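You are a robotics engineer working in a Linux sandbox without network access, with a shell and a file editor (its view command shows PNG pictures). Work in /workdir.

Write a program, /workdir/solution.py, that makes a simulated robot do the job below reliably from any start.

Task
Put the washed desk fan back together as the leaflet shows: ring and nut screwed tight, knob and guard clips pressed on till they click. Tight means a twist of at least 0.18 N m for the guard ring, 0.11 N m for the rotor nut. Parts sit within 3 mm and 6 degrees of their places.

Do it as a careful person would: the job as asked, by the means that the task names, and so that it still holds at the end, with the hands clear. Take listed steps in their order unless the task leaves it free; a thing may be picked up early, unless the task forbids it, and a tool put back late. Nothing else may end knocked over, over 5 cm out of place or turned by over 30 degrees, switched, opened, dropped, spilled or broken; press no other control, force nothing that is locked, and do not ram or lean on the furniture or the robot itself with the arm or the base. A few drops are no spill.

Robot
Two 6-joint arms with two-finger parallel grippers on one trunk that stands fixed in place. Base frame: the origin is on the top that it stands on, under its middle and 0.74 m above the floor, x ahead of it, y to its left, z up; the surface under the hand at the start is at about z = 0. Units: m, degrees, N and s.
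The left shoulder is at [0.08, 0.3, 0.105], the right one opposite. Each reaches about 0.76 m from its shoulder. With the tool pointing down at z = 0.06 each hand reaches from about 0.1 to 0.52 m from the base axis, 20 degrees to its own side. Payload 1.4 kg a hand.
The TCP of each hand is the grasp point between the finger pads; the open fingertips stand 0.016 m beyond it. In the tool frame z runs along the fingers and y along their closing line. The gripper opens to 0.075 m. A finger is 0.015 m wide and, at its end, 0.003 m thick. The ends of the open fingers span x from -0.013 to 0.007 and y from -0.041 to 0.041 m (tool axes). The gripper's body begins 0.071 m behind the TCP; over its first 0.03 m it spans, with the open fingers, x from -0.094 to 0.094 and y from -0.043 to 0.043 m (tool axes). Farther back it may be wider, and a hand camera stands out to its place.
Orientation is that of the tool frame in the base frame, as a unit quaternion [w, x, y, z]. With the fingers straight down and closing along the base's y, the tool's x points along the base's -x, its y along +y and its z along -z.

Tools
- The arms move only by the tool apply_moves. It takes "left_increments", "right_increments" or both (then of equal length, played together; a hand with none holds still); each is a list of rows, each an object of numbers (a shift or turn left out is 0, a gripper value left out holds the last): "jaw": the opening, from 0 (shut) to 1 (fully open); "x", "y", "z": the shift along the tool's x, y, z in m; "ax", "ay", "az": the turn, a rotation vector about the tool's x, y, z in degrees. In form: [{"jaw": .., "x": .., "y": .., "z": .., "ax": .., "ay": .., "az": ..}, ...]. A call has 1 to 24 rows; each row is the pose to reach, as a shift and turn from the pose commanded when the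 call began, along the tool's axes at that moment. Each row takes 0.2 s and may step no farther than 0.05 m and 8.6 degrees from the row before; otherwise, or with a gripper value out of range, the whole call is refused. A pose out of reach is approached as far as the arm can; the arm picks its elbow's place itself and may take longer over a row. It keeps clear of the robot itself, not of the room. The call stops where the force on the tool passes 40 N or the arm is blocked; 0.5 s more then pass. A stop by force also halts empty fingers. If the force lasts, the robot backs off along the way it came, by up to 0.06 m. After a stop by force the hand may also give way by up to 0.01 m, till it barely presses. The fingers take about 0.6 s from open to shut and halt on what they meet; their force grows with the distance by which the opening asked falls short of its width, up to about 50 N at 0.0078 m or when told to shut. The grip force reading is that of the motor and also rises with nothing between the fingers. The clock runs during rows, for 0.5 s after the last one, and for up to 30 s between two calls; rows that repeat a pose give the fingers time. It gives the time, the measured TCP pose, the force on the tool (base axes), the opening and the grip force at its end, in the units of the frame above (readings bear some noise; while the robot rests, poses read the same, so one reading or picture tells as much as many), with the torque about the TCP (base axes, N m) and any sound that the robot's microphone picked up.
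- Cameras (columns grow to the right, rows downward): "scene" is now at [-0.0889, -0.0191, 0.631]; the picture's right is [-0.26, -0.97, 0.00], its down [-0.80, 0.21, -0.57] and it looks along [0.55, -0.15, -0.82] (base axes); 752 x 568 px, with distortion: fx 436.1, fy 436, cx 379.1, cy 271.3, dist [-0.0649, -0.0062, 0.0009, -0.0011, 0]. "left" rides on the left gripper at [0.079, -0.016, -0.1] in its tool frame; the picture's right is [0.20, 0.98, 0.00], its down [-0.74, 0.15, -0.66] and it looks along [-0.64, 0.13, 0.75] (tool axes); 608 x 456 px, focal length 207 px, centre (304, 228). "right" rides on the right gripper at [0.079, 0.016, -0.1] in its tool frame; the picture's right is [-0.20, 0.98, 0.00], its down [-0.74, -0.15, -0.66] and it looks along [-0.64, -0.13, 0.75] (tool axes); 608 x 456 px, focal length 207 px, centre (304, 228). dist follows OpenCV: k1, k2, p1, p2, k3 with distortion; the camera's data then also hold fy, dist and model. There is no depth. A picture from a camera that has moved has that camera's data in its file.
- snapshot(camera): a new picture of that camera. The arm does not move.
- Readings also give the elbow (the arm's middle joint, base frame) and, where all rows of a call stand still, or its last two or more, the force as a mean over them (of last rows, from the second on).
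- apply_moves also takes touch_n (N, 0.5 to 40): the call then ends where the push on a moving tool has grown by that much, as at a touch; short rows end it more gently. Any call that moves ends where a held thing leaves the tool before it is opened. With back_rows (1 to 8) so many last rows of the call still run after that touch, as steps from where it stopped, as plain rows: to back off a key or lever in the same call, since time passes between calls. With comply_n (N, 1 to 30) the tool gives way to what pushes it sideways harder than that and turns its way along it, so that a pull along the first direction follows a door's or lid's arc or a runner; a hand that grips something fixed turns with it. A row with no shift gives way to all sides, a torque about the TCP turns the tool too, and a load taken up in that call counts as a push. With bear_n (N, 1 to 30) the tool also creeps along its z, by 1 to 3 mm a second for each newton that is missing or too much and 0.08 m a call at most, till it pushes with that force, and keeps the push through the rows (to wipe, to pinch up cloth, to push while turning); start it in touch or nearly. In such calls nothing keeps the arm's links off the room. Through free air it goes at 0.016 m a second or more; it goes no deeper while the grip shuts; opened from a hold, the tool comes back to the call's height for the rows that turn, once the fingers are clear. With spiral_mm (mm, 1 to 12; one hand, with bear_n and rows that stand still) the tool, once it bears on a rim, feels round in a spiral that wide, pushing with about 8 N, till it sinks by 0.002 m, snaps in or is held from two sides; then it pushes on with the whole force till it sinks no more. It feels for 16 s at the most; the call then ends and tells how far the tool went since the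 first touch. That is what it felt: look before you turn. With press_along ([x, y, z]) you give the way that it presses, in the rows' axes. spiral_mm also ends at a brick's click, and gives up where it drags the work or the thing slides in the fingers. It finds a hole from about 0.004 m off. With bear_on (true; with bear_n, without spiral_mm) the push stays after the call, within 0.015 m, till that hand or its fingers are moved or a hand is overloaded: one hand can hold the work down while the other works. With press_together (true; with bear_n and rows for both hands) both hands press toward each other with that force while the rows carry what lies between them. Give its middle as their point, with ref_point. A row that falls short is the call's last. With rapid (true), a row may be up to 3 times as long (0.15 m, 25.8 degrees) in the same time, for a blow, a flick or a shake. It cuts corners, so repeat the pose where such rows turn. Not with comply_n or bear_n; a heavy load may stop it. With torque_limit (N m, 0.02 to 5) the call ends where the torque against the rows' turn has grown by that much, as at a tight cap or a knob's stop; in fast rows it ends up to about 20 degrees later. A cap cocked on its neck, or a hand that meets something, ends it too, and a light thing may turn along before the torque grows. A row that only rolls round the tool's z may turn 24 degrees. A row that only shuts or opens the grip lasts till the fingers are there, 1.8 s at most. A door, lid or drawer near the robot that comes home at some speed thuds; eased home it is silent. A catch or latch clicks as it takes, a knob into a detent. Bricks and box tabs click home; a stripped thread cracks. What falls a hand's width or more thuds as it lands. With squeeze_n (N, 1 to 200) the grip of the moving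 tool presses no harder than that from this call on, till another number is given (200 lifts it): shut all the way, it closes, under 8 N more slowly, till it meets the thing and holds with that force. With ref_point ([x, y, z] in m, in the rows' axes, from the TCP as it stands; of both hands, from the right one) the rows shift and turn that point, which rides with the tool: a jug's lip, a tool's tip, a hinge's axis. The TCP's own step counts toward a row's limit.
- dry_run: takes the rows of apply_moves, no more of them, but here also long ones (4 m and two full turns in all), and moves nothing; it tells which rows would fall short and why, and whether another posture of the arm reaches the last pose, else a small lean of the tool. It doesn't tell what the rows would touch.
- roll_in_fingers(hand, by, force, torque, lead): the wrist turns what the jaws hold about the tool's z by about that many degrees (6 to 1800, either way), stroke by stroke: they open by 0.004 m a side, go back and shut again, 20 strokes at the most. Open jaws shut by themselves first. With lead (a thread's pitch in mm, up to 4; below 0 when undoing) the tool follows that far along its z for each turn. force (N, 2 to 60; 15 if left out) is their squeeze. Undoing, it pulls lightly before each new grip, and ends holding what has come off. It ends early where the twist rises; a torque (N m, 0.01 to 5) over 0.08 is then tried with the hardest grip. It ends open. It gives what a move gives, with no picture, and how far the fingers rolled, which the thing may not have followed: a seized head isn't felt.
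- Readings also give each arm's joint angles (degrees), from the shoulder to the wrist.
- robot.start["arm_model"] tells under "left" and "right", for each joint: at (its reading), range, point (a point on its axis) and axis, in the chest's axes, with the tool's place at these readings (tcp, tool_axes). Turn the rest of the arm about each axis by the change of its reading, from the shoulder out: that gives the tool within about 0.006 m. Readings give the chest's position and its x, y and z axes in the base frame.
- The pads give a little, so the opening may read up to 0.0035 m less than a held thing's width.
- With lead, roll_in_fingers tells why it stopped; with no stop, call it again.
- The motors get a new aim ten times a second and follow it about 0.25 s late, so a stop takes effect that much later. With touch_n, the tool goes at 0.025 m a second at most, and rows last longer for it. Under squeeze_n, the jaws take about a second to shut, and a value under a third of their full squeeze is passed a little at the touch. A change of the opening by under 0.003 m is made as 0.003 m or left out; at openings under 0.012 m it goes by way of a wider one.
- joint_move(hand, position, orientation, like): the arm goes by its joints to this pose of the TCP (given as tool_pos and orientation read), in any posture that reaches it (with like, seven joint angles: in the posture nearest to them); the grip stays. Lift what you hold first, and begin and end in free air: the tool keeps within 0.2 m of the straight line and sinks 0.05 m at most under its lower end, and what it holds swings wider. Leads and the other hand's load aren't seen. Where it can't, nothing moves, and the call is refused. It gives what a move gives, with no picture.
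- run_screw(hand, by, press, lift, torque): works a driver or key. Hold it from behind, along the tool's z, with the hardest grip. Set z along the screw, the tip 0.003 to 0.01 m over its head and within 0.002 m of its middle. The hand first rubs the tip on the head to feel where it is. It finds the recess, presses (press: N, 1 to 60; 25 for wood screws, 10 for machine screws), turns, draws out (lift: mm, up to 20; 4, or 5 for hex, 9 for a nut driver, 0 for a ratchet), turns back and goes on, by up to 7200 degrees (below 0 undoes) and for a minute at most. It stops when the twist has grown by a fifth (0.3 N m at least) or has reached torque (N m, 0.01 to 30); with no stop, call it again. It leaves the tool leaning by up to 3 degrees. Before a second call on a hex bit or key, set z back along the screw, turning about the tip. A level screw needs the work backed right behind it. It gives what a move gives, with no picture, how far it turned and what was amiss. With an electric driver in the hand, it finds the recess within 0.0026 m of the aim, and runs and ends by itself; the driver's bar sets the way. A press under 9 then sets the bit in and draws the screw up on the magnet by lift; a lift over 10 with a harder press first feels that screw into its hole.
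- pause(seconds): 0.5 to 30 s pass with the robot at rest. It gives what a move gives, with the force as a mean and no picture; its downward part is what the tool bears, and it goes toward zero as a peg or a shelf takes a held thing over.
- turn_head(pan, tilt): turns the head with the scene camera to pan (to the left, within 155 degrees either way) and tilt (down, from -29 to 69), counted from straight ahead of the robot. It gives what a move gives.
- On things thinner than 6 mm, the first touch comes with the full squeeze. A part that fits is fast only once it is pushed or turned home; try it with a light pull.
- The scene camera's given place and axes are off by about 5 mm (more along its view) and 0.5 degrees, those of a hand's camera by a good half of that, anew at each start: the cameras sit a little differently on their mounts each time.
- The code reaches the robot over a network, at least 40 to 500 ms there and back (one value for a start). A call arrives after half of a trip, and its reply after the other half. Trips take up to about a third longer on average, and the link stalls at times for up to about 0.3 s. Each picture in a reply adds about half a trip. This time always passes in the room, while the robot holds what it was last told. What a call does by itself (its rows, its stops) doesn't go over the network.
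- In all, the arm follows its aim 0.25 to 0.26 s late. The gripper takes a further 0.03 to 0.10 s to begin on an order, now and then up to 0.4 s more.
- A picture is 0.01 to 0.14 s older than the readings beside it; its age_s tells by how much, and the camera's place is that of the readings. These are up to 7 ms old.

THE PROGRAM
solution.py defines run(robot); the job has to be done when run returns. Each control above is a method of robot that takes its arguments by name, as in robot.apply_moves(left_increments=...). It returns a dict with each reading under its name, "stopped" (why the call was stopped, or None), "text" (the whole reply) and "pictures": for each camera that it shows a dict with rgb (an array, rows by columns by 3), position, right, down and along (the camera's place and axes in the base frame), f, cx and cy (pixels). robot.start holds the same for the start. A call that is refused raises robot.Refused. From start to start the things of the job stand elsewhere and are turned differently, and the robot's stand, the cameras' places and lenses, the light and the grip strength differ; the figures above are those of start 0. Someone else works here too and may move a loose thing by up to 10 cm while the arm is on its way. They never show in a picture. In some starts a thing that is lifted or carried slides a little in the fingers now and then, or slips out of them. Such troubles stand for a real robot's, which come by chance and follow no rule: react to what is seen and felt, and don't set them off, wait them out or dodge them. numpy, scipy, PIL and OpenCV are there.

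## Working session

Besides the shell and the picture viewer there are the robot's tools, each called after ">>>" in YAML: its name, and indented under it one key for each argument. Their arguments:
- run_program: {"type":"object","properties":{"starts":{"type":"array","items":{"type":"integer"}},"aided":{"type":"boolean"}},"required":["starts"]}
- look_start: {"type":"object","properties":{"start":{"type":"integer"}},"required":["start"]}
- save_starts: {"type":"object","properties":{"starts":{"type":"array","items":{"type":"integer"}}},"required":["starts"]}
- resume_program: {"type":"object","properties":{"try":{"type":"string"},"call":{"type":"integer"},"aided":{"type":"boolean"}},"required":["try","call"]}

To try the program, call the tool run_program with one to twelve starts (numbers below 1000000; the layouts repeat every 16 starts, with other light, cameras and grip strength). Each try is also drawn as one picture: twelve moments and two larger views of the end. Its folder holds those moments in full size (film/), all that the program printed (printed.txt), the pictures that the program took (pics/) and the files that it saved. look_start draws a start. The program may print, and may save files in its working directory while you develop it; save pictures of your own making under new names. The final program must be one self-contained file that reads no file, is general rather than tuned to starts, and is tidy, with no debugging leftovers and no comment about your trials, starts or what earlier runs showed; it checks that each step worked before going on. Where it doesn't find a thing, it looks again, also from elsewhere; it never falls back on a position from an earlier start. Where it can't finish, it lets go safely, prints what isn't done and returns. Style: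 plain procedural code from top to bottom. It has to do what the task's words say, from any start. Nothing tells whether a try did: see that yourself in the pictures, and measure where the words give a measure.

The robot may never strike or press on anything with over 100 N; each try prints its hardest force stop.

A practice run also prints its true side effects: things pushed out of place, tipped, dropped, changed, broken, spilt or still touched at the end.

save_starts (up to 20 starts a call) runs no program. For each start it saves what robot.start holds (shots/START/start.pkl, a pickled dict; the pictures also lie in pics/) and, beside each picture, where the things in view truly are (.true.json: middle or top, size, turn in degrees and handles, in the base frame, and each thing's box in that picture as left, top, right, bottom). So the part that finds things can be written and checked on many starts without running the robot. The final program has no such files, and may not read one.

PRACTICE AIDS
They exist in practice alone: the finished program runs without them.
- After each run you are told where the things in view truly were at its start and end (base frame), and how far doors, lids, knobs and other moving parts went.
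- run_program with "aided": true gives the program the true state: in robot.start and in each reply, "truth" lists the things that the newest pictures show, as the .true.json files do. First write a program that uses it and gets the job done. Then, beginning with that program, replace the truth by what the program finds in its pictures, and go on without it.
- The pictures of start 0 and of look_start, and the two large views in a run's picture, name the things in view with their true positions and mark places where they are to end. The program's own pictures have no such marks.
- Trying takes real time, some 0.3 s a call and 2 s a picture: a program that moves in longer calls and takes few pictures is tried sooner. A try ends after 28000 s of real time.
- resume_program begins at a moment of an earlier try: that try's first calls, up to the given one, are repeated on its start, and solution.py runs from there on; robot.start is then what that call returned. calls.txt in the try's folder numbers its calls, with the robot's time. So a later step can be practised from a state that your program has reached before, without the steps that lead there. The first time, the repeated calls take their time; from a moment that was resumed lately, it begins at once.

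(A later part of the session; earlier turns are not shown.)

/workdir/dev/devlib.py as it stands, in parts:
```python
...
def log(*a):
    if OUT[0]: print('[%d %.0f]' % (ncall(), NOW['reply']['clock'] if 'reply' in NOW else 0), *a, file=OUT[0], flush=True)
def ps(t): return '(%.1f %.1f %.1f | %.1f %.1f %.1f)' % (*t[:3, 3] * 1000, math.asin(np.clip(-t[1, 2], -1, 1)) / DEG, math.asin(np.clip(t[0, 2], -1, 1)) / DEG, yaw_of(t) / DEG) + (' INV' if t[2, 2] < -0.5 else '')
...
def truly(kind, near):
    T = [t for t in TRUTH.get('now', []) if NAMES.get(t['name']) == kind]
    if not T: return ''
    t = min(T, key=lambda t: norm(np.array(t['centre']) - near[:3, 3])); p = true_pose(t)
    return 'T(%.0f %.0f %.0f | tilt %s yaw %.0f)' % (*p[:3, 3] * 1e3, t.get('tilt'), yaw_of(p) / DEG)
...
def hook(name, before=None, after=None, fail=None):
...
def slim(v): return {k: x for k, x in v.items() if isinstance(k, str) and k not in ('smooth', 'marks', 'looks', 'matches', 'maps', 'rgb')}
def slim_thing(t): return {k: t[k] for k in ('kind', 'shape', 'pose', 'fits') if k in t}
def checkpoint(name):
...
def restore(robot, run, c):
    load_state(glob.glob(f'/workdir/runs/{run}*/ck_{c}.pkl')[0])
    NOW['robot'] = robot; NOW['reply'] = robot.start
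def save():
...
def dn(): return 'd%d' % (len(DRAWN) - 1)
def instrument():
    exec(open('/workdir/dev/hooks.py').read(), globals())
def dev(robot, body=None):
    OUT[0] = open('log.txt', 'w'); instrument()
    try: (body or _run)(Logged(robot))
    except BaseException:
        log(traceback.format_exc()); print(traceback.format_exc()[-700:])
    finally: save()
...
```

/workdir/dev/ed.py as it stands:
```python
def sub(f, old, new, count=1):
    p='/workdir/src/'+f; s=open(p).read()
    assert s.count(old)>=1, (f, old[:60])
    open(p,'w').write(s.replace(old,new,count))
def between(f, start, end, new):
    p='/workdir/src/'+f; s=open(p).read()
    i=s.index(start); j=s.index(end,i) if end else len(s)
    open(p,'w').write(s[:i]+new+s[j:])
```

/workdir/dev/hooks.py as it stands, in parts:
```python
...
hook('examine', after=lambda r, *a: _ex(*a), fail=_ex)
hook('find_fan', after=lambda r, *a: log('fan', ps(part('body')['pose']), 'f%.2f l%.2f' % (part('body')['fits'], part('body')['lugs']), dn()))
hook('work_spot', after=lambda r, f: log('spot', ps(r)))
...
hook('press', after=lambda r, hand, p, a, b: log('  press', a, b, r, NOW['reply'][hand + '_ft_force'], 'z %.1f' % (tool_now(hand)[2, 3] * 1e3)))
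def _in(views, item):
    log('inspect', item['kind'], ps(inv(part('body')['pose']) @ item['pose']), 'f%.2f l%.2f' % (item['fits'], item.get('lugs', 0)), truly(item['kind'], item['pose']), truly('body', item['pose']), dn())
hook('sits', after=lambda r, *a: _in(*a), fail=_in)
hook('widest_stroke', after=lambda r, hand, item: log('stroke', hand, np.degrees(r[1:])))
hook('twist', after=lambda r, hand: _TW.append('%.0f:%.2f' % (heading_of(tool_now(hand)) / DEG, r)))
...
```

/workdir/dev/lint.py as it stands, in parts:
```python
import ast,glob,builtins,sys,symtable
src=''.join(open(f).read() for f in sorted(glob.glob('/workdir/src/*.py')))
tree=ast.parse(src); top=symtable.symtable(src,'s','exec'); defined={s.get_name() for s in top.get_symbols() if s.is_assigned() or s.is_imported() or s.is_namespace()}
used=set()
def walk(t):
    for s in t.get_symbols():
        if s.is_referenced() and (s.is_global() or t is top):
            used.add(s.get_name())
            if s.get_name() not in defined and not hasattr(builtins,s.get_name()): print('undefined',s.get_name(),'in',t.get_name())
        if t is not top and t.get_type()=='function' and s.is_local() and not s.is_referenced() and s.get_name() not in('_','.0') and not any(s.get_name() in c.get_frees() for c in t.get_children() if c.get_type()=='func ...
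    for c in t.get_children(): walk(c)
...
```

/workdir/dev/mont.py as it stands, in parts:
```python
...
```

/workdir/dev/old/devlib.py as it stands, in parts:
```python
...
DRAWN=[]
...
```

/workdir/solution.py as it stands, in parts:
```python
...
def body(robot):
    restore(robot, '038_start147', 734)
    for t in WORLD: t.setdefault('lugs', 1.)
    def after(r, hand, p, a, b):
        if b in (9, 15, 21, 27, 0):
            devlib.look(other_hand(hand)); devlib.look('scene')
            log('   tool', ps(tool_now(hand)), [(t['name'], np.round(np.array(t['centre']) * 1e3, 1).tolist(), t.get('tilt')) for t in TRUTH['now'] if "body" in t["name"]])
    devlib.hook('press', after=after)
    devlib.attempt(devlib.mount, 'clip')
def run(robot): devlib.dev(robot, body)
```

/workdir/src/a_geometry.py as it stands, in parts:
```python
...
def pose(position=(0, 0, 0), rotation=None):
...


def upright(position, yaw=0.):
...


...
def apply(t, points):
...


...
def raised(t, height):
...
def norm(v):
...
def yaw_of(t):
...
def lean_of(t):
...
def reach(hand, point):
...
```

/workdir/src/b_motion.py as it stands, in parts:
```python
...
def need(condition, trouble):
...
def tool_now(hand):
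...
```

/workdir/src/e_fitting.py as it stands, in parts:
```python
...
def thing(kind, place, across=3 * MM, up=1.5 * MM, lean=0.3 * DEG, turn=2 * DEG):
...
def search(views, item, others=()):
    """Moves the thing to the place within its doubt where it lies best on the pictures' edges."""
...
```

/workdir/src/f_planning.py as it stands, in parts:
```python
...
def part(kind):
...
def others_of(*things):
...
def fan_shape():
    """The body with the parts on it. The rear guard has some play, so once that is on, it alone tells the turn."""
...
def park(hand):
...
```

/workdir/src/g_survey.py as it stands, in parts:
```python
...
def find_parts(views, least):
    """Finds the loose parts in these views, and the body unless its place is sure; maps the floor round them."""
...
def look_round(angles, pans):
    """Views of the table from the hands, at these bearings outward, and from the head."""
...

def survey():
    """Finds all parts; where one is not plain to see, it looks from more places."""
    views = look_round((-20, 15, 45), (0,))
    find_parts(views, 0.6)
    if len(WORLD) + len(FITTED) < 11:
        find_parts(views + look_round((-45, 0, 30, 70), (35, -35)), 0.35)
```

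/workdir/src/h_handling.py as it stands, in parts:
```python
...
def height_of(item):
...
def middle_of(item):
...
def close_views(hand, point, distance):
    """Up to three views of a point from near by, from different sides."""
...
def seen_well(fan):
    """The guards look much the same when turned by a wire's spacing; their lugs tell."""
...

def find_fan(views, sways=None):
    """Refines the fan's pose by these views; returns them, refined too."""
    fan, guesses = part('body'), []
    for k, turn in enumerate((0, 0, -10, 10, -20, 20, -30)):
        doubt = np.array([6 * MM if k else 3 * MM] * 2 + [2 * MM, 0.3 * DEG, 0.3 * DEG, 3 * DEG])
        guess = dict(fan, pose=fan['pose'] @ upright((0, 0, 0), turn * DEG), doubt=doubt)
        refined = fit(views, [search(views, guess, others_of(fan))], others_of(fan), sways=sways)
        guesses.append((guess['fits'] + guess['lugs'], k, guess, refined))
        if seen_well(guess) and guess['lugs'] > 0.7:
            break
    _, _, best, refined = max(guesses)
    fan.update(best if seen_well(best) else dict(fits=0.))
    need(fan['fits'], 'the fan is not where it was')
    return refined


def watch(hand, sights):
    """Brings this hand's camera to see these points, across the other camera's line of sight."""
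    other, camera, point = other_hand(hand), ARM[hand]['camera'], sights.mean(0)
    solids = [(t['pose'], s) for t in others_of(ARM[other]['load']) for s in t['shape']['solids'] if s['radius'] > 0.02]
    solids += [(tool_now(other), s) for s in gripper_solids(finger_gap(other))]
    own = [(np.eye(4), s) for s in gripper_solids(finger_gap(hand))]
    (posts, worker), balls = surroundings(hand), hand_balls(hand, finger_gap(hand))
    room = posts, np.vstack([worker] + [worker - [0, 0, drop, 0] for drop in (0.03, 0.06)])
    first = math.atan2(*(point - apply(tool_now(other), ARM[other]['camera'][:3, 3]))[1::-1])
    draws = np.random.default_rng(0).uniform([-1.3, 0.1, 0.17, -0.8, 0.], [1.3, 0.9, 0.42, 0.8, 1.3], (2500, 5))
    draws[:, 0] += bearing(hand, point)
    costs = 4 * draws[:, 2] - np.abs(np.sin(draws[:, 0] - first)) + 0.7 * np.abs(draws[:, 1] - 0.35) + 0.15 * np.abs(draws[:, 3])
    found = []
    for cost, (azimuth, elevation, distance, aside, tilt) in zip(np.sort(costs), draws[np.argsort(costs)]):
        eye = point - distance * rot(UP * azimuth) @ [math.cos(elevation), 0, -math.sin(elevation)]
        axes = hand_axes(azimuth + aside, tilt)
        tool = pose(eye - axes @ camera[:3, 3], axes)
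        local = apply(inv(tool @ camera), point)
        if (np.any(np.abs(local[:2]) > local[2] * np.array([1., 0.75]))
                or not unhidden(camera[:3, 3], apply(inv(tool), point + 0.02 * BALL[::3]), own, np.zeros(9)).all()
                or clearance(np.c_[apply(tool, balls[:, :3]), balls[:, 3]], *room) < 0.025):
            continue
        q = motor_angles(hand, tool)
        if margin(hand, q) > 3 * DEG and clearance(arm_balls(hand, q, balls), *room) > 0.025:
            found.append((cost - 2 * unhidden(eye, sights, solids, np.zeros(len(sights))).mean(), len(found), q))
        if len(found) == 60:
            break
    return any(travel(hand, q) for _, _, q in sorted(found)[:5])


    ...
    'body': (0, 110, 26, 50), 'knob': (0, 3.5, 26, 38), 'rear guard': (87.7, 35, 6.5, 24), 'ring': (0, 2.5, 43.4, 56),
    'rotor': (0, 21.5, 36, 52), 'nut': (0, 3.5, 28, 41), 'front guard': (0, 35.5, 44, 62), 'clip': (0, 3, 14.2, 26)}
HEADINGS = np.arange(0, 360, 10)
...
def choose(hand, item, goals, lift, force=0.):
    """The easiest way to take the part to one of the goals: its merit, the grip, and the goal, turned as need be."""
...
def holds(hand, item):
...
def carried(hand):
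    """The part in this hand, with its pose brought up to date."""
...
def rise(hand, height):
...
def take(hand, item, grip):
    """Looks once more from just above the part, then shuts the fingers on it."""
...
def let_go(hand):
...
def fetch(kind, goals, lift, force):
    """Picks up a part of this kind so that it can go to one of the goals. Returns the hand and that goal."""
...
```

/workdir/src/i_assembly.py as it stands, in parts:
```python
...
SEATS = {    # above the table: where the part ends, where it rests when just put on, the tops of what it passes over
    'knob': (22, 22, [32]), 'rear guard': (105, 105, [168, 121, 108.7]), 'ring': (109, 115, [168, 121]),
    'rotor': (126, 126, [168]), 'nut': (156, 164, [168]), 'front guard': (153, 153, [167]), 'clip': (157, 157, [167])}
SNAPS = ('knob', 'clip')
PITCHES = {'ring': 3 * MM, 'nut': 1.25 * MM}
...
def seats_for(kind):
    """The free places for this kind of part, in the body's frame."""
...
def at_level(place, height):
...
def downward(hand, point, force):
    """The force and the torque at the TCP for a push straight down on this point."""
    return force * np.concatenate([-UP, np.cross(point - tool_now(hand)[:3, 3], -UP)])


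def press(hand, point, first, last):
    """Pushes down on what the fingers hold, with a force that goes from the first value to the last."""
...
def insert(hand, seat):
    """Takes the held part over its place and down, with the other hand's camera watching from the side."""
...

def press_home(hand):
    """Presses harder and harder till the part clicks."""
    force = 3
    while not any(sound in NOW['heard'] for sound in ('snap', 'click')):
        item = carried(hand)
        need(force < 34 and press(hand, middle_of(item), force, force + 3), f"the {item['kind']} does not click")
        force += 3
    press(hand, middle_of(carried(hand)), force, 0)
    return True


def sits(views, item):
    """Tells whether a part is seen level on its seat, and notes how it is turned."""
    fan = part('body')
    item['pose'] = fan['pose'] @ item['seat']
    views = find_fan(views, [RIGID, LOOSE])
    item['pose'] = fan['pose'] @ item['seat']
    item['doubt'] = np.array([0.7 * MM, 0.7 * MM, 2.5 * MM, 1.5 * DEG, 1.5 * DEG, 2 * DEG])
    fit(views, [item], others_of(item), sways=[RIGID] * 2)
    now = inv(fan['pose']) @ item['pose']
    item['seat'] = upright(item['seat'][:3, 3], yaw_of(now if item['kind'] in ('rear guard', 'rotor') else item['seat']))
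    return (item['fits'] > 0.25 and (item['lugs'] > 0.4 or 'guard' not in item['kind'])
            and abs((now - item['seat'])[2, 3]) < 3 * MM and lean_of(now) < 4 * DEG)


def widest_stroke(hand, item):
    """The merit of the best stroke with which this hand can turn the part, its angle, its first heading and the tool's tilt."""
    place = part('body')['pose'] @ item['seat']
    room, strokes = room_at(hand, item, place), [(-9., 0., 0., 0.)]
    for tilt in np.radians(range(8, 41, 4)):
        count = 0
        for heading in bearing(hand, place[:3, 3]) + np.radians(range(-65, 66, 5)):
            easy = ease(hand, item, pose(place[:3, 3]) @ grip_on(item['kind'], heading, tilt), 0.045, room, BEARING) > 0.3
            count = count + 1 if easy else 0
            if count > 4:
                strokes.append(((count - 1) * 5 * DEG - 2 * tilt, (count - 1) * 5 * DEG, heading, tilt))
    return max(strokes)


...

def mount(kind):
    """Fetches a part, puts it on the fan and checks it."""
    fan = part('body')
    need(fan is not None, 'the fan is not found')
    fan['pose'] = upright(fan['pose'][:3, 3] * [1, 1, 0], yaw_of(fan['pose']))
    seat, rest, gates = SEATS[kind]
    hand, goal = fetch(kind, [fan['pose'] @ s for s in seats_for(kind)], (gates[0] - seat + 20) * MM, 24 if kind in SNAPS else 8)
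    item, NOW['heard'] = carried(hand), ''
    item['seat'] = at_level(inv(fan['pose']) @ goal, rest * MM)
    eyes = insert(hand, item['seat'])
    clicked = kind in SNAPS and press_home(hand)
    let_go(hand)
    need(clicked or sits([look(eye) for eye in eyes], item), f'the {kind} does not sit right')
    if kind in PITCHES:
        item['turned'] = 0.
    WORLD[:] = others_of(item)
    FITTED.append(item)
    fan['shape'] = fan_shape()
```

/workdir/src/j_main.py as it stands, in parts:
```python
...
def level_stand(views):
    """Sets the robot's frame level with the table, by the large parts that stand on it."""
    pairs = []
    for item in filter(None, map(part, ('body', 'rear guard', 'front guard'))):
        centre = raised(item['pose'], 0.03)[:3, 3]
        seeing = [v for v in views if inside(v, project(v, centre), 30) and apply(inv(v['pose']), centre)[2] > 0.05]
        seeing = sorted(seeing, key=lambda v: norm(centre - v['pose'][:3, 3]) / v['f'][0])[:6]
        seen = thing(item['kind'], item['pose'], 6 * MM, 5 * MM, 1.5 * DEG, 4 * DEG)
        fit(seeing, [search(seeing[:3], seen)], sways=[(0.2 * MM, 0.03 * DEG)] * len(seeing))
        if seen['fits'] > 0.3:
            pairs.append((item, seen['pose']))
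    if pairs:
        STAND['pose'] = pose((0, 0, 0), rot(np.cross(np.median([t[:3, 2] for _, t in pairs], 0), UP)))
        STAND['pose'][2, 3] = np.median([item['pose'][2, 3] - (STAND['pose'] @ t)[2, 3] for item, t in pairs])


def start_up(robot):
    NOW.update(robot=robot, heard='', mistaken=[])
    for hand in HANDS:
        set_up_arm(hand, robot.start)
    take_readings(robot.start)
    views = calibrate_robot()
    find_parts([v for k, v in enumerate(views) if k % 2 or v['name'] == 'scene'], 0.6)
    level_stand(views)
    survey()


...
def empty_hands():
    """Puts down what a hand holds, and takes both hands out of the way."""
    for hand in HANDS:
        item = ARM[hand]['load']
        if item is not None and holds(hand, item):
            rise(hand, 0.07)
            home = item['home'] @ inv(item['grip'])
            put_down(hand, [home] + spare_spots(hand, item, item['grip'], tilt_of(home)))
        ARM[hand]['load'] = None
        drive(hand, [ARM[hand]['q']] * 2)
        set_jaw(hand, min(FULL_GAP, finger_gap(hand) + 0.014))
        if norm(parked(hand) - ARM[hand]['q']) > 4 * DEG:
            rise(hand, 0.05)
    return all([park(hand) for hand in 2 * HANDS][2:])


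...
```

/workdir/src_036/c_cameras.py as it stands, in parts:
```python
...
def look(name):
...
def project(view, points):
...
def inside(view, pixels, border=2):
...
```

```bash
cd /workdir; awk -F'[][ ]' '$2>=792 && $2<=880' runs/040_start147/log.txt | cut -c1-200; ls runs/040_start147/film runs/040_start147/pics | head -80 | tr '\n' ' '; cat dev/see.py | head -40
```

```text
[792 1518]   press 33 36 True [-1.1, -1.5, 32.2] z 158.6
[792 1518] TROUBLE the clip does not click
[796 1525] put_down right 7 (464.6 -308.1 6.2 | -0.5 -1.4 9.1)
[802 1542]   dip 4.0 True [-3.0, 0.4, 8.2]
[805 1544]   >> apply_moves None heard: thud
[827 1590] found body 0.63 (270 -8) clip 0.73 (509 -219) back 0.56 {'left': np.float64(0.6), 'right': np.float64(0.65)}
[833 1603]   rim at 28
[833 1603] examine right clip (511.7 -222.3 12.5 | -30.7 -59.3 150.8) f0.66 T(507 -224 2 | tilt 87 yaw -116) d25
[833 1603] turn_over right (511.7 -222.3 12.5 | -30.7 -59.3 150.8)
[843 1620] take right clip f0.88 gap 13.3 grip err [-3.39 -0.    0.44] d26
[845 1622]   load clip f0.77 dgrip [-0.7  0.1  0.4 -0.  -0.1  0. ] d27
[845 1622] put_down right 6 (334.6 -316.0 5.2 | 13.3 -18.2 -141.1)
[850 1635]   dip 4.0 True [0.9, 1.0, 4.1]
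[859 1653] examine right clip (334.3 -314.6 6.7 | 0.6 -0.5 1.2) f0.98 T(335 -317 5 | tilt 0 yaw -7) d37
[859 1653] choose right clip merit 0.37 tilt 29 aside 4 -19 pinch [ 0.    0.   11.11]
[866 1666] take right clip f0.92 gap 13.3 grip err [-0.69  0.   -0.55] d38
[868 1668]   load clip f0.97 dgrip [-0.2  0.1 -0.1  0.   0.1 -0. ] d39
[871 1682] watch left True dist 221
[871 1682] line_up (-70.1 -71.9 167.0 | -0.0 0.0 -129.2)
[873 1682]   load clip f0.87 dgrip [-0.3  0.1  0.3  0.  -0.2 -0. ] rel (-68.0 -73.2 180.3 | -0.1 0.3 -128.6) fan f0.17 l0.26 d40
[873 1682] TROUBLE the fan is not where it was
[877 1691] put_down right 7 (333.8 -314.3 6.7 | 0.5 -0.5 1.2)
[880 1700]   dip 4.0 True [-2.0, 0.0, 2.7]
runs/040_start147/film: 00_1431s.png 01_1507s.png 02_1511s.png 03_1590s.png 04_1747s.png 05_1839s.png 06_1846s.png 07_1849s.png 08_1923s.png 09_2014s.png 10_2017s.png 11_2024s.png  runs/040_start147/pics: 1000_left.json 1000_left.png 1005_left.json 1005_left.png 1006_scene.json 1006_scene.png 1009_left.json 1009_left.png 1010_scene.json 1010_scene.png 1013_left.json 1013_left.png 1014_scene.json 1014_scene.png 1017_left.json 1017_left.png 1018_scene.json 1018_scene.png 1041_left.json 1041_left.png 1043_left.json 1043_left.png 1045_left.json 1045_left.png 1048_right.json 1048_right.png 1050_right.json 1050_right.png 1052_right.json 1052_right.png 1055_scene.json 1055_scene.png 1057_right.json 1057_right.png 1059_right.json 1059_right.png 1061_right.json 1061_right.png 1065_right.json 1065_right.png 1070_right.json 1070_right.png 1075_right.json 1075_right.png 1076_left.json 1076_left.png 1079_right.json 1079_right.png 1080_left.json 1080_left.png 1082_right.json 1082_right.png 1083_left.json 1083_left.png 1086_left.json 1086_left.png 1087_scene.json 1087_scene.png 1090_left.json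 1090_left.png 1091_scene.json 1091_scene.png 1094_left.json 1094_left.png 1095_scene.json # see.py RUN cols size items...   item: d<k> = overlay of fit k (all its views), r<k> = the same without marks, or call[,cx,cy,w] of a shot
import sys; sys.path.insert(0,'/workdir/dev')
from devlib import *
import mont
from PIL import Image
def overlay(view, things, others=(), size=500, pad=14, span=3, box=None, marks=True, zoom=True):
    S=blockers(view,list(things)+list(others)); TR=[traces(view,t,S) for t in things]; TR=[t for t in TR if len(t['points'])]
    if not TR: return cv2.resize(view['rgb'][::-1,::-1],(size,size*3//4))
    P=np.vstack([t['pixels'] for t in (TR[:1] if zoom else TR)]); lo,hi=P.min(0)-pad,P.max(0)+pad; c=(lo+hi)/2; w=max((hi-lo).max()*(1.5 if zoom and len(TR)>1 else 1),70)
    s=size/w; M=np.array([[s,0,size/2-c[0]*s],[0,s,size/2-c[1]*s]])
    if view['name']!='scene': M=np.array([[-s,0,size/2+c[0]*s],[0,-s,size/2+c[1]*s]])
    im=cv2.warpAffine(view['rgb'],M,(size,size),flags=cv2.INTER_CUBIC)
    for t in TR if marks else []:
        off,cl=find_edges(view,t,span)
        for p,n,o,c_ in zip(t['pixels'],t['normals'],off,cl):
            a=M@[*p,1]; b=M@[*(p+n*o),1]
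            if c_>0.15: cv2.line(im,tuple((a*16).astype(int)),tuple((b*16).astype(int)),(255,0,255),1,cv2.LINE_AA,4)
            cv2.circle(im,tuple((a*16).astype(int)),18,(0,0,255) if c_>0.15 else (255,0,0),-1,cv2.LINE_AA,4)
    return im
def folder(run): return glob.glob(f'/workdir/runs/{run}*')[0] if '_' not in run else '/workdir/runs/'+run.replace('_','_start')
def load(run):
    a,h,S,D,R=pickle.load(open(folder(run)+'/shots.pkl','rb')); ARM.update(a); STAND.update(h)
    F=sorted(glob.glob(folder(run)+'/pics/*.png'),key=lambda f:int(os.path.basename(f).split('_')[0]))
    n=[c for c,name,_ in R if name=='snapshot']; FILES[run]=dict(zip(n,F[len(F)-len(n):])); return S,D,R
FILES={}
def with_rgb(run,v):
    return dict(v,rgb=np.array(Image.open(FILES[run][v['i']]).convert('RGB')))
if __name__=='__main__':
    run=sys.argv[1]; S,D,R=load(run); size=int(sys.argv[3]); ims=[]
    for a in sys.argv[4:]:
        if a[0] in 'drw':
            vs,t,o=D[int(a[1:])]
            for v in vs: ims.append(mont.lab(overlay(with_rgb(run,v),t,o,size,marks=a[0]!='r',zoom=a[0]!='w'),f"{a} #{v['i']} {v['name']} %.2f"%t[0].get('fits',0)))
        else:
            k,*c=a.split(','); v=with_rgb(run,S[int(k)]); im=v['rgb'] if v['name']=='scene' else v['rgb'][::-1,::-1]
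            if c: im=mont.crop(np.ascontiguousarray(im),int(c[0]),int(c[1]),int(c[2]),int(c[2]),size/int(c[2]))
            else: im=cv2.resize(im,(size,size*3//4),interpolation=cv2.INTER_AREA)
            ims.append(mont.lab(im,k))
    mont.mont(ims,int(sys.argv[2]),'a')
```

View /workdir/runs/040_start147/film.png

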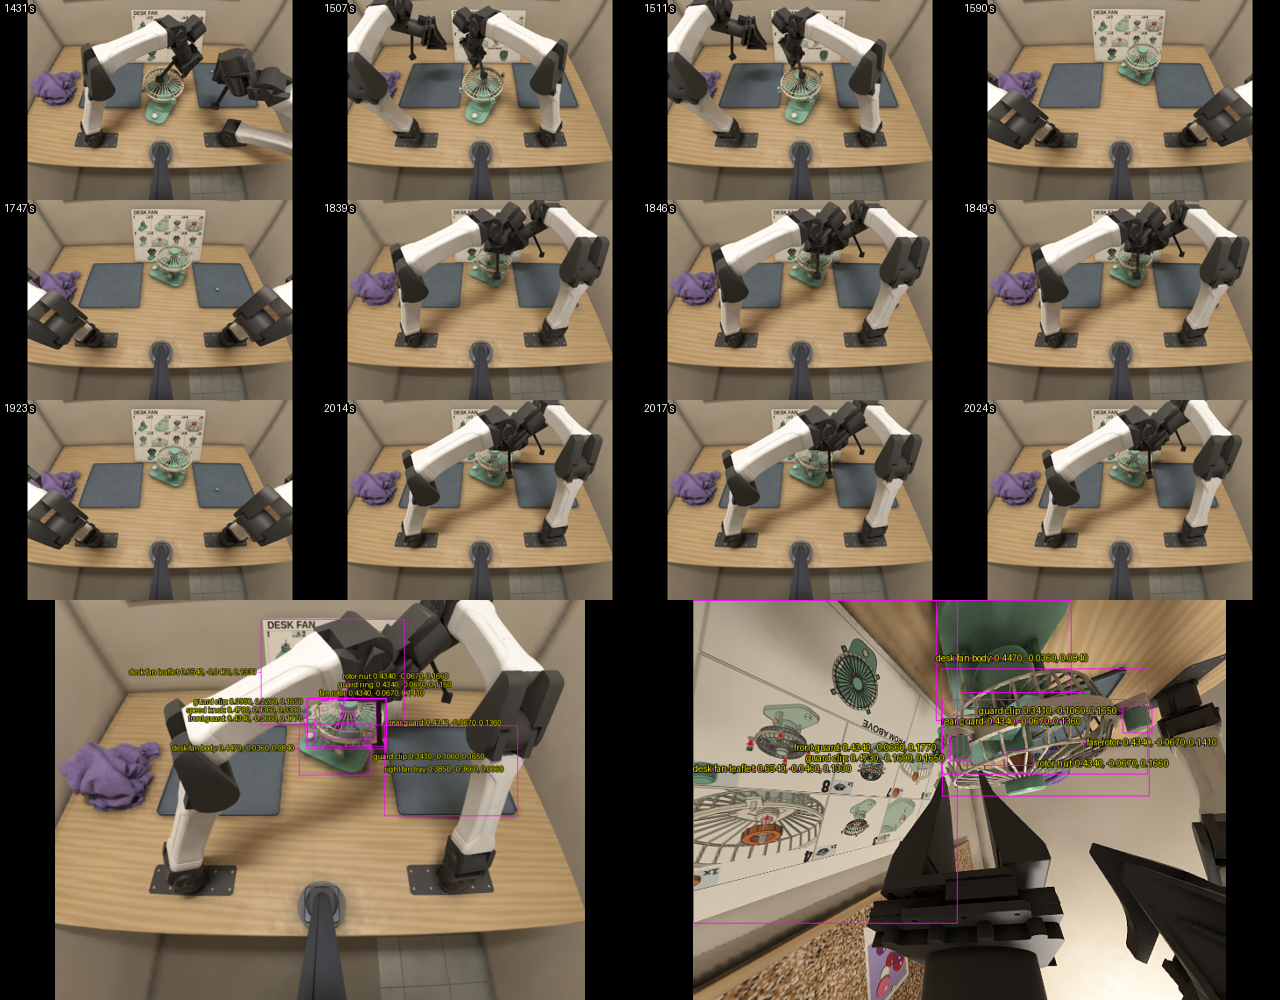

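```bash
cd /workdir; python - <<'EOF'
import sys; sys.path.insert(0,'dev')
from ed import *
sub('i_assembly.py', '''    """The force and the torque at the TCP for a push straight down on this point."""
    return force * np.concatenate([-UP, np.cross(point - tool_now(hand)[:3, 3], -UP)])
''', '''    """The force and the torque at the TCP for a push down on this point. High up and off the fan's axis it slants
    inward, so that it passes through the base and does not tip the fan."""
    way = 12.5 * point[2] * (part('body')['pose'][:3, 3] - point) * [1, 1, 0] - UP
    return force * np.concatenate([way, np.cross(point - tool_now(hand)[:3, 3], way)])
''')
sub('h_handling.py', "'clip': (0, 3, 14.2, 26)", "'clip': (0, 4, 14.2, 26)")
EOF
grep -n "12.5 \*" src/i_assembly.py; sed -i "s/    devlib.attempt(devlib.mount, 'clip')/    devlib.mount('clip')/" solution.py; tail -3 solution.py
```

```text
114:    way = 12.5 * point[2] * (part('body')['pose'][:3, 3] - point) * [1, 1, 0] - UP
    devlib.hook('press', after=after)
    devlib.mount('clip')
def run(robot): devlib.dev(robot, body)
```

>>> resume_program:
  try: "038_start147"
  call: 734
  aided: true

```text
start 147: the program ran to its end; ended at 1513 s after 56 calls; force stops 0; side effects: none; picture: runs/041_start147/film.png
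truly, at the start (base frame, m): desk fan body middle [0.422, -0.052, 0.084], turned -90.0 degrees; rear guard middle [0.376, 0.378, 0.036], turned -179.0 degrees; fan rotor middle [0.304, -0.279, 0.02], turned -55.0 degrees; front guard middle [0.447, -0.432, 0.029], turned -90.0 degrees; speed knob middle [0.245, 0.217, 0.013], turned -8.0 degrees; guard ring middle [0.475, 0.165, 0.011], turned -90.0 degrees; rotor nut middle [0.407, 0.185, 0.015], turned -52.0 degrees; guard clip middle [0.202, 0.264, 0.007], turned 85.0 degrees; guard clip middle [0.329, 0.165, 0.013], turned 155.0 degrees; guard clip middle [0.464, -0.311, 0.013], turned 121.0 degrees; guard clip middle [0.327, -0.431, 0.013], turned -129.0 degrees; left fan tray middle [0.385, 0.275, 0.006], turned -90.0 degrees; right fan tray middle [0.385, -0.365, 0.006], turned -90.0 degrees; daisy t-shirt middle [0.332, 0.587, 0.044], its own corners (two of the hem, then the upper outer ends) [[0.34, 0.493, 0.003], [0.314, 0.597, 0.002], [0.461, 0.506, 0.012], [0.273, 0.518, 0.001]], the middle of its top edge [0.364, 0.697, 0.005], 12% lying open; desk fan leaflet middle [0.647, -0.045, 0.133], turned -90.0 degrees
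truly, at the end (base frame, m): desk fan body middle [0.24, 0.001, 0.084], turned -111.0 degrees; rear guard middle [0.271, -0.011, 0.136], turned 158.0 degrees; fan rotor middle [0.272, -0.011, 0.141], turned -10.0 degrees; front guard middle [0.271, -0.011, 0.177], turned -21.0 degrees; speed knob middle [0.167, 0.029, 0.03], turned -92.0 degrees; guard ring middle [0.272, -0.011, 0.115], turned -149.0 degrees; rotor nut middle [0.272, -0.011, 0.166], turned -94.0 degrees; guard clip middle [0.231, 0.082, 0.165], turned 23.0 degrees; guard clip middle [0.312, -0.104, 0.165], turned 125.0 degrees; guard clip middle [0.364, 0.029, 0.165], turned 153.0 degrees; guard clip middle [0.179, -0.051, 0.165], turned -145.0 degrees; left fan tray middle [0.385, 0.275, 0.006], turned -90.0 degrees; desk fan leaflet middle [0.647, -0.045, 0.133], turned -90.0 degrees; daisy t-shirt middle [0.332, 0.587, 0.044], its own corners (two of the hem, then the upper outer ends) [[0.34, 0.493, 0.003], [0.314, 0.597, 0.002], [0.461, 0.506, 0.012], [0.273, 0.518, 0.001]], the middle of its top edge [0.364, 0.697, 0.005], 12% lying open; right fan tray middle [0.385, -0.365, 0.006], turned -90.0 degrees
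```

```bash
cd /workdir; cut -c1-200 runs/041_start147/log.txt | tail -22
```

```text
[742 1452] choose right clip merit 0.39 tilt 29 aside -2 -19 pinch [-0.    0.   12.11]
[749 1465] take right clip f0.98 gap 13.3 grip err [0.85 0.   0.21] d10
[751 1467]   load clip f1.00 dgrip [ 0.3  0.1  0.3 -0.   0.7  0. ] d11
[753 1477] watch left True dist 252
[753 1477] line_up (-70.1 -71.9 167.0 | -0.0 0.0 -109.2)
[755 1477]   load clip f0.95 dgrip [-0.9  0.1  1.2 -0.1 -0.4  0. ] rel (-71.0 -71.9 181.6 | -0.4 0.2 -109.9) fan f0.69 l0.75 d12
[762 1485]   load clip f1.00 dgrip [-0.1  0.   0.1 -0.1  0.   0. ] rel (-68.7 -71.4 173.8 | 0.0 -0.9 -110.9) fan f0.71 l0.77 d13
[768 1491]   load clip f1.00 dgrip [ 0.1  0.  -0.1 -0.   0.1  0. ] rel (-70.5 -72.0 172.9 | 0.3 -0.4 -109.3) fan f0.70 l0.85 d14
[769 1494]   dip 13.9 True [1.5, 2.9, 6.6]
[771 1494]   load clip f0.81 dgrip [-0.2 -0.   0.1 -0.  -0.2  0. ] rel (-72.2 -72.9 164.8 | 1.0 -0.9 -109.7) fan f0.70 l0.88 d15
[773 1498]   press 3 6 True [-0.1, 0.2, 1.9] z 180.4
[774 1500]   press 6 9 True [2.7, 2.3, 9.2] z 179.4
[776 1500]    tool (356.7 28.6 179.4 | -12.7 23.8 28.6) INV [('desk fan body', [240.0, 1.0, 84.0], 0)]
[777 1501]   press 9 12 True [-0.3, -2.3, 8.5] z 178.4
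[778 1503]   press 12 15 True [2.2, 2.0, 15.8] z 177.9
[780 1503]    tool (355.5 27.1 177.9 | -12.5 23.4 28.5) INV [('desk fan body', [240.0, 1.0, 84.0], 0)]
[781 1504]   press 15 18 True [2.6, 0.9, 17.8] z 176.7
[782 1504]   >> apply_moves None heard: snap
[782 1506]   press 18 21 True [2.3, 0.9, 19.2] z 174.4
[784 1506]    tool (354.7 26.7 174.4 | -12.0 23.0 27.6) INV [('desk fan body', [240.0, 1.0, 84.0], 0)]
[785 1508]   press 21 0 True [-3.3, -3.3, -0.7] z 179.3
[787 1508]    tool (358.5 29.0 179.3 | -13.0 23.9 29.9) INV [('desk fan body', [240.0, 1.0, 84.0], 0)]
```

```bash
cd /workdir; rm -rf src_041; cp -r src src_041; python - <<'EOF'
import sys; sys.path.insert(0,'dev')
from ed import *
# --- the fan is checked in each survey
between('h_handling.py', 'def find_fan(', 'def watch(', '''def fit_fan(views, sways=None):
    """Refines the fan's pose by these views, or notes that it is not there. Returns the views, refined too."""
    fan, guesses = part('body'), []
    for k, turn in enumerate((0, 0, -10, 10, -20, 20, -30)):
        doubt = np.array([6 * MM if k else 3 * MM] * 2 + [2 * MM, 0.3 * DEG, 0.3 * DEG, 3 * DEG])
        guess = dict(fan, pose=fan['pose'] @ upright((0, 0, 0), turn * DEG), doubt=doubt)
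        refined = fit(views, [search(views, guess, others_of(fan))], others_of(fan), sways=sways)
        guesses.append((guess['fits'] + guess['lugs'], k, guess, refined))
        if seen_well(guess) and guess['lugs'] > 0.7:
            break
    _, _, best, refined = max(guesses)
    fan.update(best if seen_well(best) else dict(fits=0.))
    return refined


def find_fan(views, sways=None):
    views = fit_fan(views, sways)
    need(part('body')['fits'], 'the fan is not where it was')
    return views


''')
between('g_survey.py', 'def survey():', None, '''def seeing(views, item):
    """The views that show this thing, the sharpest first."""
    centre = raised(item['pose'], 0.03)[:3, 3]
    views = [v for v in views if inside(v, project(v, centre), 30) and apply(inv(v['pose']), centre)[2] > 0.05]
    return sorted(views, key=lambda v: norm(centre - v['pose'][:3, 3]) / v['f'][0])


def survey():
    """Finds all parts; where one is not plain to see, it looks from more places."""
    views, fan = look_round((-20, 15, 45), (0,)), part('body')
    if fan and fan['fits']:
        fit_fan(seeing(views, fan)[:3])
    find_parts(views, 0.6)
    if len(WORLD) + len(FITTED) < 11:
        views += look_round((-45, 0, 30, 70), (35, -35))
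        find_parts(views, 0.35)
    if FITTED and part('body') and not part('body')['fits']:
        fit_fan(seeing(views, part('body'))[:3])
''')
sub('j_main.py', '''        centre = raised(item['pose'], 0.03)[:3, 3]
        seeing = [v for v in views if inside(v, project(v, centre), 30) and apply(inv(v['pose']), centre)[2] > 0.05]
        seeing = sorted(seeing, key=lambda v: norm(centre - v['pose'][:3, 3]) / v['f'][0])[:6]
        seen = thing(item['kind'], item['pose'], 6 * MM, 5 * MM, 1.5 * DEG, 4 * DEG)
        fit(seeing, [search(seeing[:3], seen)], sways=[(0.2 * MM, 0.03 * DEG)] * len(seeing))
''', '''        best = seeing(views, item)[:6]
        seen = thing(item['kind'], item['pose'], 6 * MM, 5 * MM, 1.5 * DEG, 4 * DEG)
        fit(best, [search(best[:3], seen)], sways=[(0.2 * MM, 0.03 * DEG)] * len(best))
''')
# --- parts left on their seats
between('i_assembly.py', 'def press_home(', 'def sits(', '''def clicked():
    return any(sound in NOW['heard'] for sound in ('snap', 'click'))


def press_home(hand):
    """Presses harder and harder till the part clicks."""
    force = 3
    while force < 34 and not clicked() and press(hand, middle_of(carried(hand)), force, force + 3):
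        force += 3
    press(hand, middle_of(carried(hand)), force if clicked() else 0, 0)
    need(clicked(), f"the {carried(hand)['kind']} does not click")


def is_on(item):
    """Whether a part has got onto its pin, shaft or collar."""
    now = inv(part('body')['pose']) @ item['pose']
    return 'seat' in item and now[2, 3] < (SEATS[item['kind']][2][-1] - 2) * MM and norm((now - item['seat'])[:2, 3]) < 0.008


''')
between('i_assembly.py', 'def mount(', None, '''def find_stray(item):
    """Tells whether a part that was on its way onto the fan now rests on or by its seat. Returns the views of that."""
    fan, (_, rest, gates) = part('body'), SEATS[item['kind']]
    place = apply(fan['pose'] @ item['seat'], UP * height_of(item))
    hand = min(HANDS, key=lambda h: reach(h, place))
    views, guesses = close_views(hand, place, 0.11), []
    need(len(views) > 1, 'cannot look at the fan')
    views = find_fan(views)
    for height in (rest, *gates[-2:]):
        guess = dict(item, pose=fan['pose'] @ at_level(item['seat'], height * MM), doubt=np.array([3 * MM] * 3 + [4 * DEG] * 3))
        guess['frame'] = pose(middle_of(guess))
        fit(views, [search(views, guess, WORLD)], WORLD)
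        guesses.append((guess['fits'] + guess['lugs'], -len(guesses), guess))
    item.update({key: max(guesses)[2][key] for key in ('pose', 'fits', 'lugs')})
    return views if item['fits'] > 0.45 or item['fits'] > 0.3 and item['lugs'] > 0.4 else None


def take_again(item, lift, force):
    """Takes hold of a part that rests on the fan. Returns the hand."""
    need(all([park(hand) for hand in HANDS]), 'an arm is in the way')
    merit, grip, goal, hand = max(((*choose(h, item, [part('body')['pose'] @ item['seat']], lift, force), h) for h in HANDS),
                                  key=lambda plan: plan[0])
    need(merit > 0, f"cannot get at the {item['kind']}")
    item['seat'] = inv(part('body')['pose']) @ goal
    take(hand, item, grip)
    return hand


def mount(kind):
    """Fetches a part, puts it on the fan and checks it. One that was left by its seat is taken from there."""
    fan, item = part('body'), NOW['stray']
    need(fan is not None, 'the fan is not found')
    fan['pose'] = upright(fan['pose'][:3, 3] * [1, 1, 0], yaw_of(fan['pose']))
    seat, rest, gates = SEATS[kind]
    lift, force = (gates[0] - seat + 20) * MM, 24 if kind in SNAPS else 8
    views = find_stray(item) if item else None
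    if not views:
        NOW.update(stray=None, heard='')
        hand, goal = fetch(kind, [fan['pose'] @ s for s in seats_for(kind)], lift, force)
        item = NOW['stray'] = carried(hand)
        item['seat'] = at_level(inv(fan['pose']) @ goal, rest * MM)
    elif is_on(item) and (clicked() or kind not in SNAPS) and sits(views, dict(item)):
        hand = None
    else:
        hand = take_again(item, lift, force)
        if kind not in SNAPS or not is_on(item):
            need(rise(hand, fan['pose'][2, 3] + (gates[0] + 16) * MM - item['pose'][2, 3]), f'cannot lift the {kind}')
    if hand:
        eyes = [] if is_on(carried(hand)) else insert(hand, item['seat'])
        if kind in SNAPS:
            press_home(hand)
        let_go(hand)
        views = [] if kind in SNAPS else [look(eye) for eye in eyes]
    need(kind in SNAPS or sits(views, item), f'the {kind} does not sit right')
    if kind in PITCHES:
        item['turned'] = 0.
    WORLD[:], NOW['stray'] = others_of(item), None
    FITTED.append(item)
    fan['shape'] = fan_shape()
''')
sub('i_assembly.py', "fit(views, [item], others_of(item), sways=[RIGID] * 2)", "fit(views, [item], others_of(item), sways=[RIGID] * len(views))")
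sub('i_assembly.py', "views = find_fan(views, [RIGID, LOOSE])\n    item['pose']", "views = find_fan(views, [RIGID, LOOSE, LOOSE])\n    item['pose']")
sub('j_main.py', "NOW.update(robot=robot, heard='', mistaken=[])", "NOW.update(robot=robot, heard='', mistaken=[], stray=None)")
sub('j_main.py', "if item is not None and holds(hand, item):", "if item is not None and holds(hand, item) and not is_on(carried(hand)):")
EOF
python dev/lint.py | grep -v "unused local"
```

```text
unused {'blade'}
twice set()
2200 lines; longest 144
```

```bash
cd /workdir; python - <<'EOF'
import sys; sys.path.insert(0,'dev')
from ed import *
between('i_assembly.py', 'def is_on(', 'def sits(', '''def is_on(item):
    """Whether a part has got onto its pin, shaft or collar."""
    if item is not NOW['stray']:
        return False
    now = inv(part('body')['pose']) @ item['pose']
    return now[2, 3] < (SEATS[item['kind']][2][-1] - 2) * MM and norm((now - item['seat'])[:2, 3]) < 0.008


''')
between('i_assembly.py', 'def take_again(', None, '''def take_again(item, lift, force):
    """Takes hold of a part that rests by its seat, and lifts it clear unless it only has to be pressed. Returns the hand."""
    fan, kind, home = part('body'), item['kind'], item['home']
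    WORLD.append(item)
    need(all([park(hand) for hand in HANDS]), 'an arm is in the way')
    plans = [(*choose(hand, item, [fan['pose'] @ item['seat']], lift, force), hand) for hand in HANDS]
    merit, grip, goal, hand = max(plans, key=lambda plan: plan[0])
    need(merit > 0, f'cannot get at the {kind}')
    take(hand, item, grip)
    item.update(seat=inv(fan['pose']) @ goal, home=home)
    if kind not in SNAPS or not is_on(item):
        need(rise(hand, fan['pose'][2, 3] + (SEATS[kind][2][0] + 16) * MM - item['pose'][2, 3]), f'cannot lift the {kind}')
    return hand


def put_on(hand):
    """Puts the held part on its seat, presses it till it clicks or looks whether it sits, and lets go."""
    item = carried(hand)
    eyes = [] if is_on(item) else insert(hand, item['seat'])
    if item['kind'] in SNAPS:
        press_home(hand)
    let_go(hand)
    need(item['kind'] in SNAPS or sits([look(eye) for eye in eyes], item), f"the {item['kind']} does not sit right")


def mount(kind):
    """Fetches a part and puts it on the fan. One that was left by its seat is taken from there."""
    fan, item = part('body'), NOW['stray']
    need(fan is not None, 'the fan is not found')
    fan['pose'] = upright(fan['pose'][:3, 3] * [1, 1, 0], yaw_of(fan['pose']))
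    seat, rest, gates = SEATS[kind]
    lift, force = (gates[0] - seat + 20) * MM, 24 if kind in SNAPS else 8
    views = find_stray(item) if item else None
    if not views:
        NOW.update(stray=None, heard='')
        hand, goal = fetch(kind, [fan['pose'] @ s for s in seats_for(kind)], lift, force)
        item = NOW['stray'] = carried(hand)
        item['seat'] = at_level(inv(fan['pose']) @ goal, rest * MM)
        put_on(hand)
    elif not (is_on(item) and (clicked() or kind not in SNAPS) and sits(views, item)):
        put_on(take_again(item, lift, force))
    if kind in PITCHES:
        item['turned'] = 0.
    WORLD[:], NOW['stray'] = others_of(item), None
    FITTED.append(item)
    fan['shape'] = fan_shape()
''')
between('i_assembly.py', 'def sits(', 'def widest_stroke(', '''def sits(views, item):
    """Tells whether a part is seen level on its seat, and notes how it is turned."""
    fan, seen = part('body'), dict(item, doubt=np.array([0.7 * MM, 0.7 * MM, 2.5 * MM, 1.5 * DEG, 1.5 * DEG, 2 * DEG]))
    views = find_fan(views, [RIGID, LOOSE, LOOSE])
    seen['pose'] = fan['pose'] @ item['seat']
    fit(views, [seen], others_of(item), sways=[RIGID] * len(views))
    now = inv(fan['pose']) @ seen['pose']
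    if (seen['fits'] < 0.25 or seen['lugs'] < 0.4 and 'guard' in item['kind']
            or abs((now - item['seat'])[2, 3]) > 3 * MM or lean_of(now) > 4 * DEG):
        return False
    item['seat'] = upright(item['seat'][:3, 3], yaw_of(now if item['kind'] in ('rear guard', 'rotor') else item['seat']))
    return True


''')
s=open('dev/hooks.py').read()
i=s.index("def _in(views, item):"); j=s.index("hook('widest_stroke'")
s=s[:i]+'''def _in(r, views, item):
    t = DRAWN[-1][1][0]
    log('inspect', r, item['kind'], ps(inv(part('body')['pose']) @ t['pose']), 'f%.2f l%.2f' % (t['fits'], t.get('lugs', 0)), truly(item['kind'], t['pose']), truly('body', t['pose']), dn())
hook('sits', after=_in)
hook('find_stray', after=lambda r, item: log('stray', bool(r), item['kind'], ps(inv(part('body')['pose']) @ item['pose']), 'f%.2f l%.2f' % (item['fits'], item['lugs']), dn()))
'''+s[j:]
s=s.replace("hook('find_fan', after","hook('fit_fan', after")
open('dev/hooks.py','w').write(s)
s=open('dev/devlib.py').read()
s=s.replace("('kind', 'shape', 'pose', 'fits') if","('kind', 'shape', 'pose', 'fits', 'lugs') if").replace("NOW['robot'] = robot; NOW['reply'] = robot.start","NOW['robot'] = robot; NOW['reply'] = robot.start; NOW.setdefault('stray', None)")
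open('dev/devlib.py','w').write(s)
EOF
python dev/lint.py | grep -v "unused local"
cat > dev/stub.py <<'EOF'
import sys; sys.path.insert(0, '/workdir/dev')
import devlib
def run(robot): devlib.dev(robot)
EOF
cp dev/stub.py solution.py; grep -n "pickle.dump((ARM, STAND, WORLD" dev/devlib.py; df -h /workdir | tail -1; du -sh runs
```

```text
unused {'blade'}
twice set()
2206 lines; longest 144
50:    pickle.dump((ARM, STAND, WORLD, FITTED, FLOOR, {k: v for k, v in NOW.items() if k not in ('robot', 'reply')}, ncall()), open('ck_%d.pkl' % ncall(), 'wb'))
/dev/vda        252G  5.7G   76G   8% /
3.8G	runs
```

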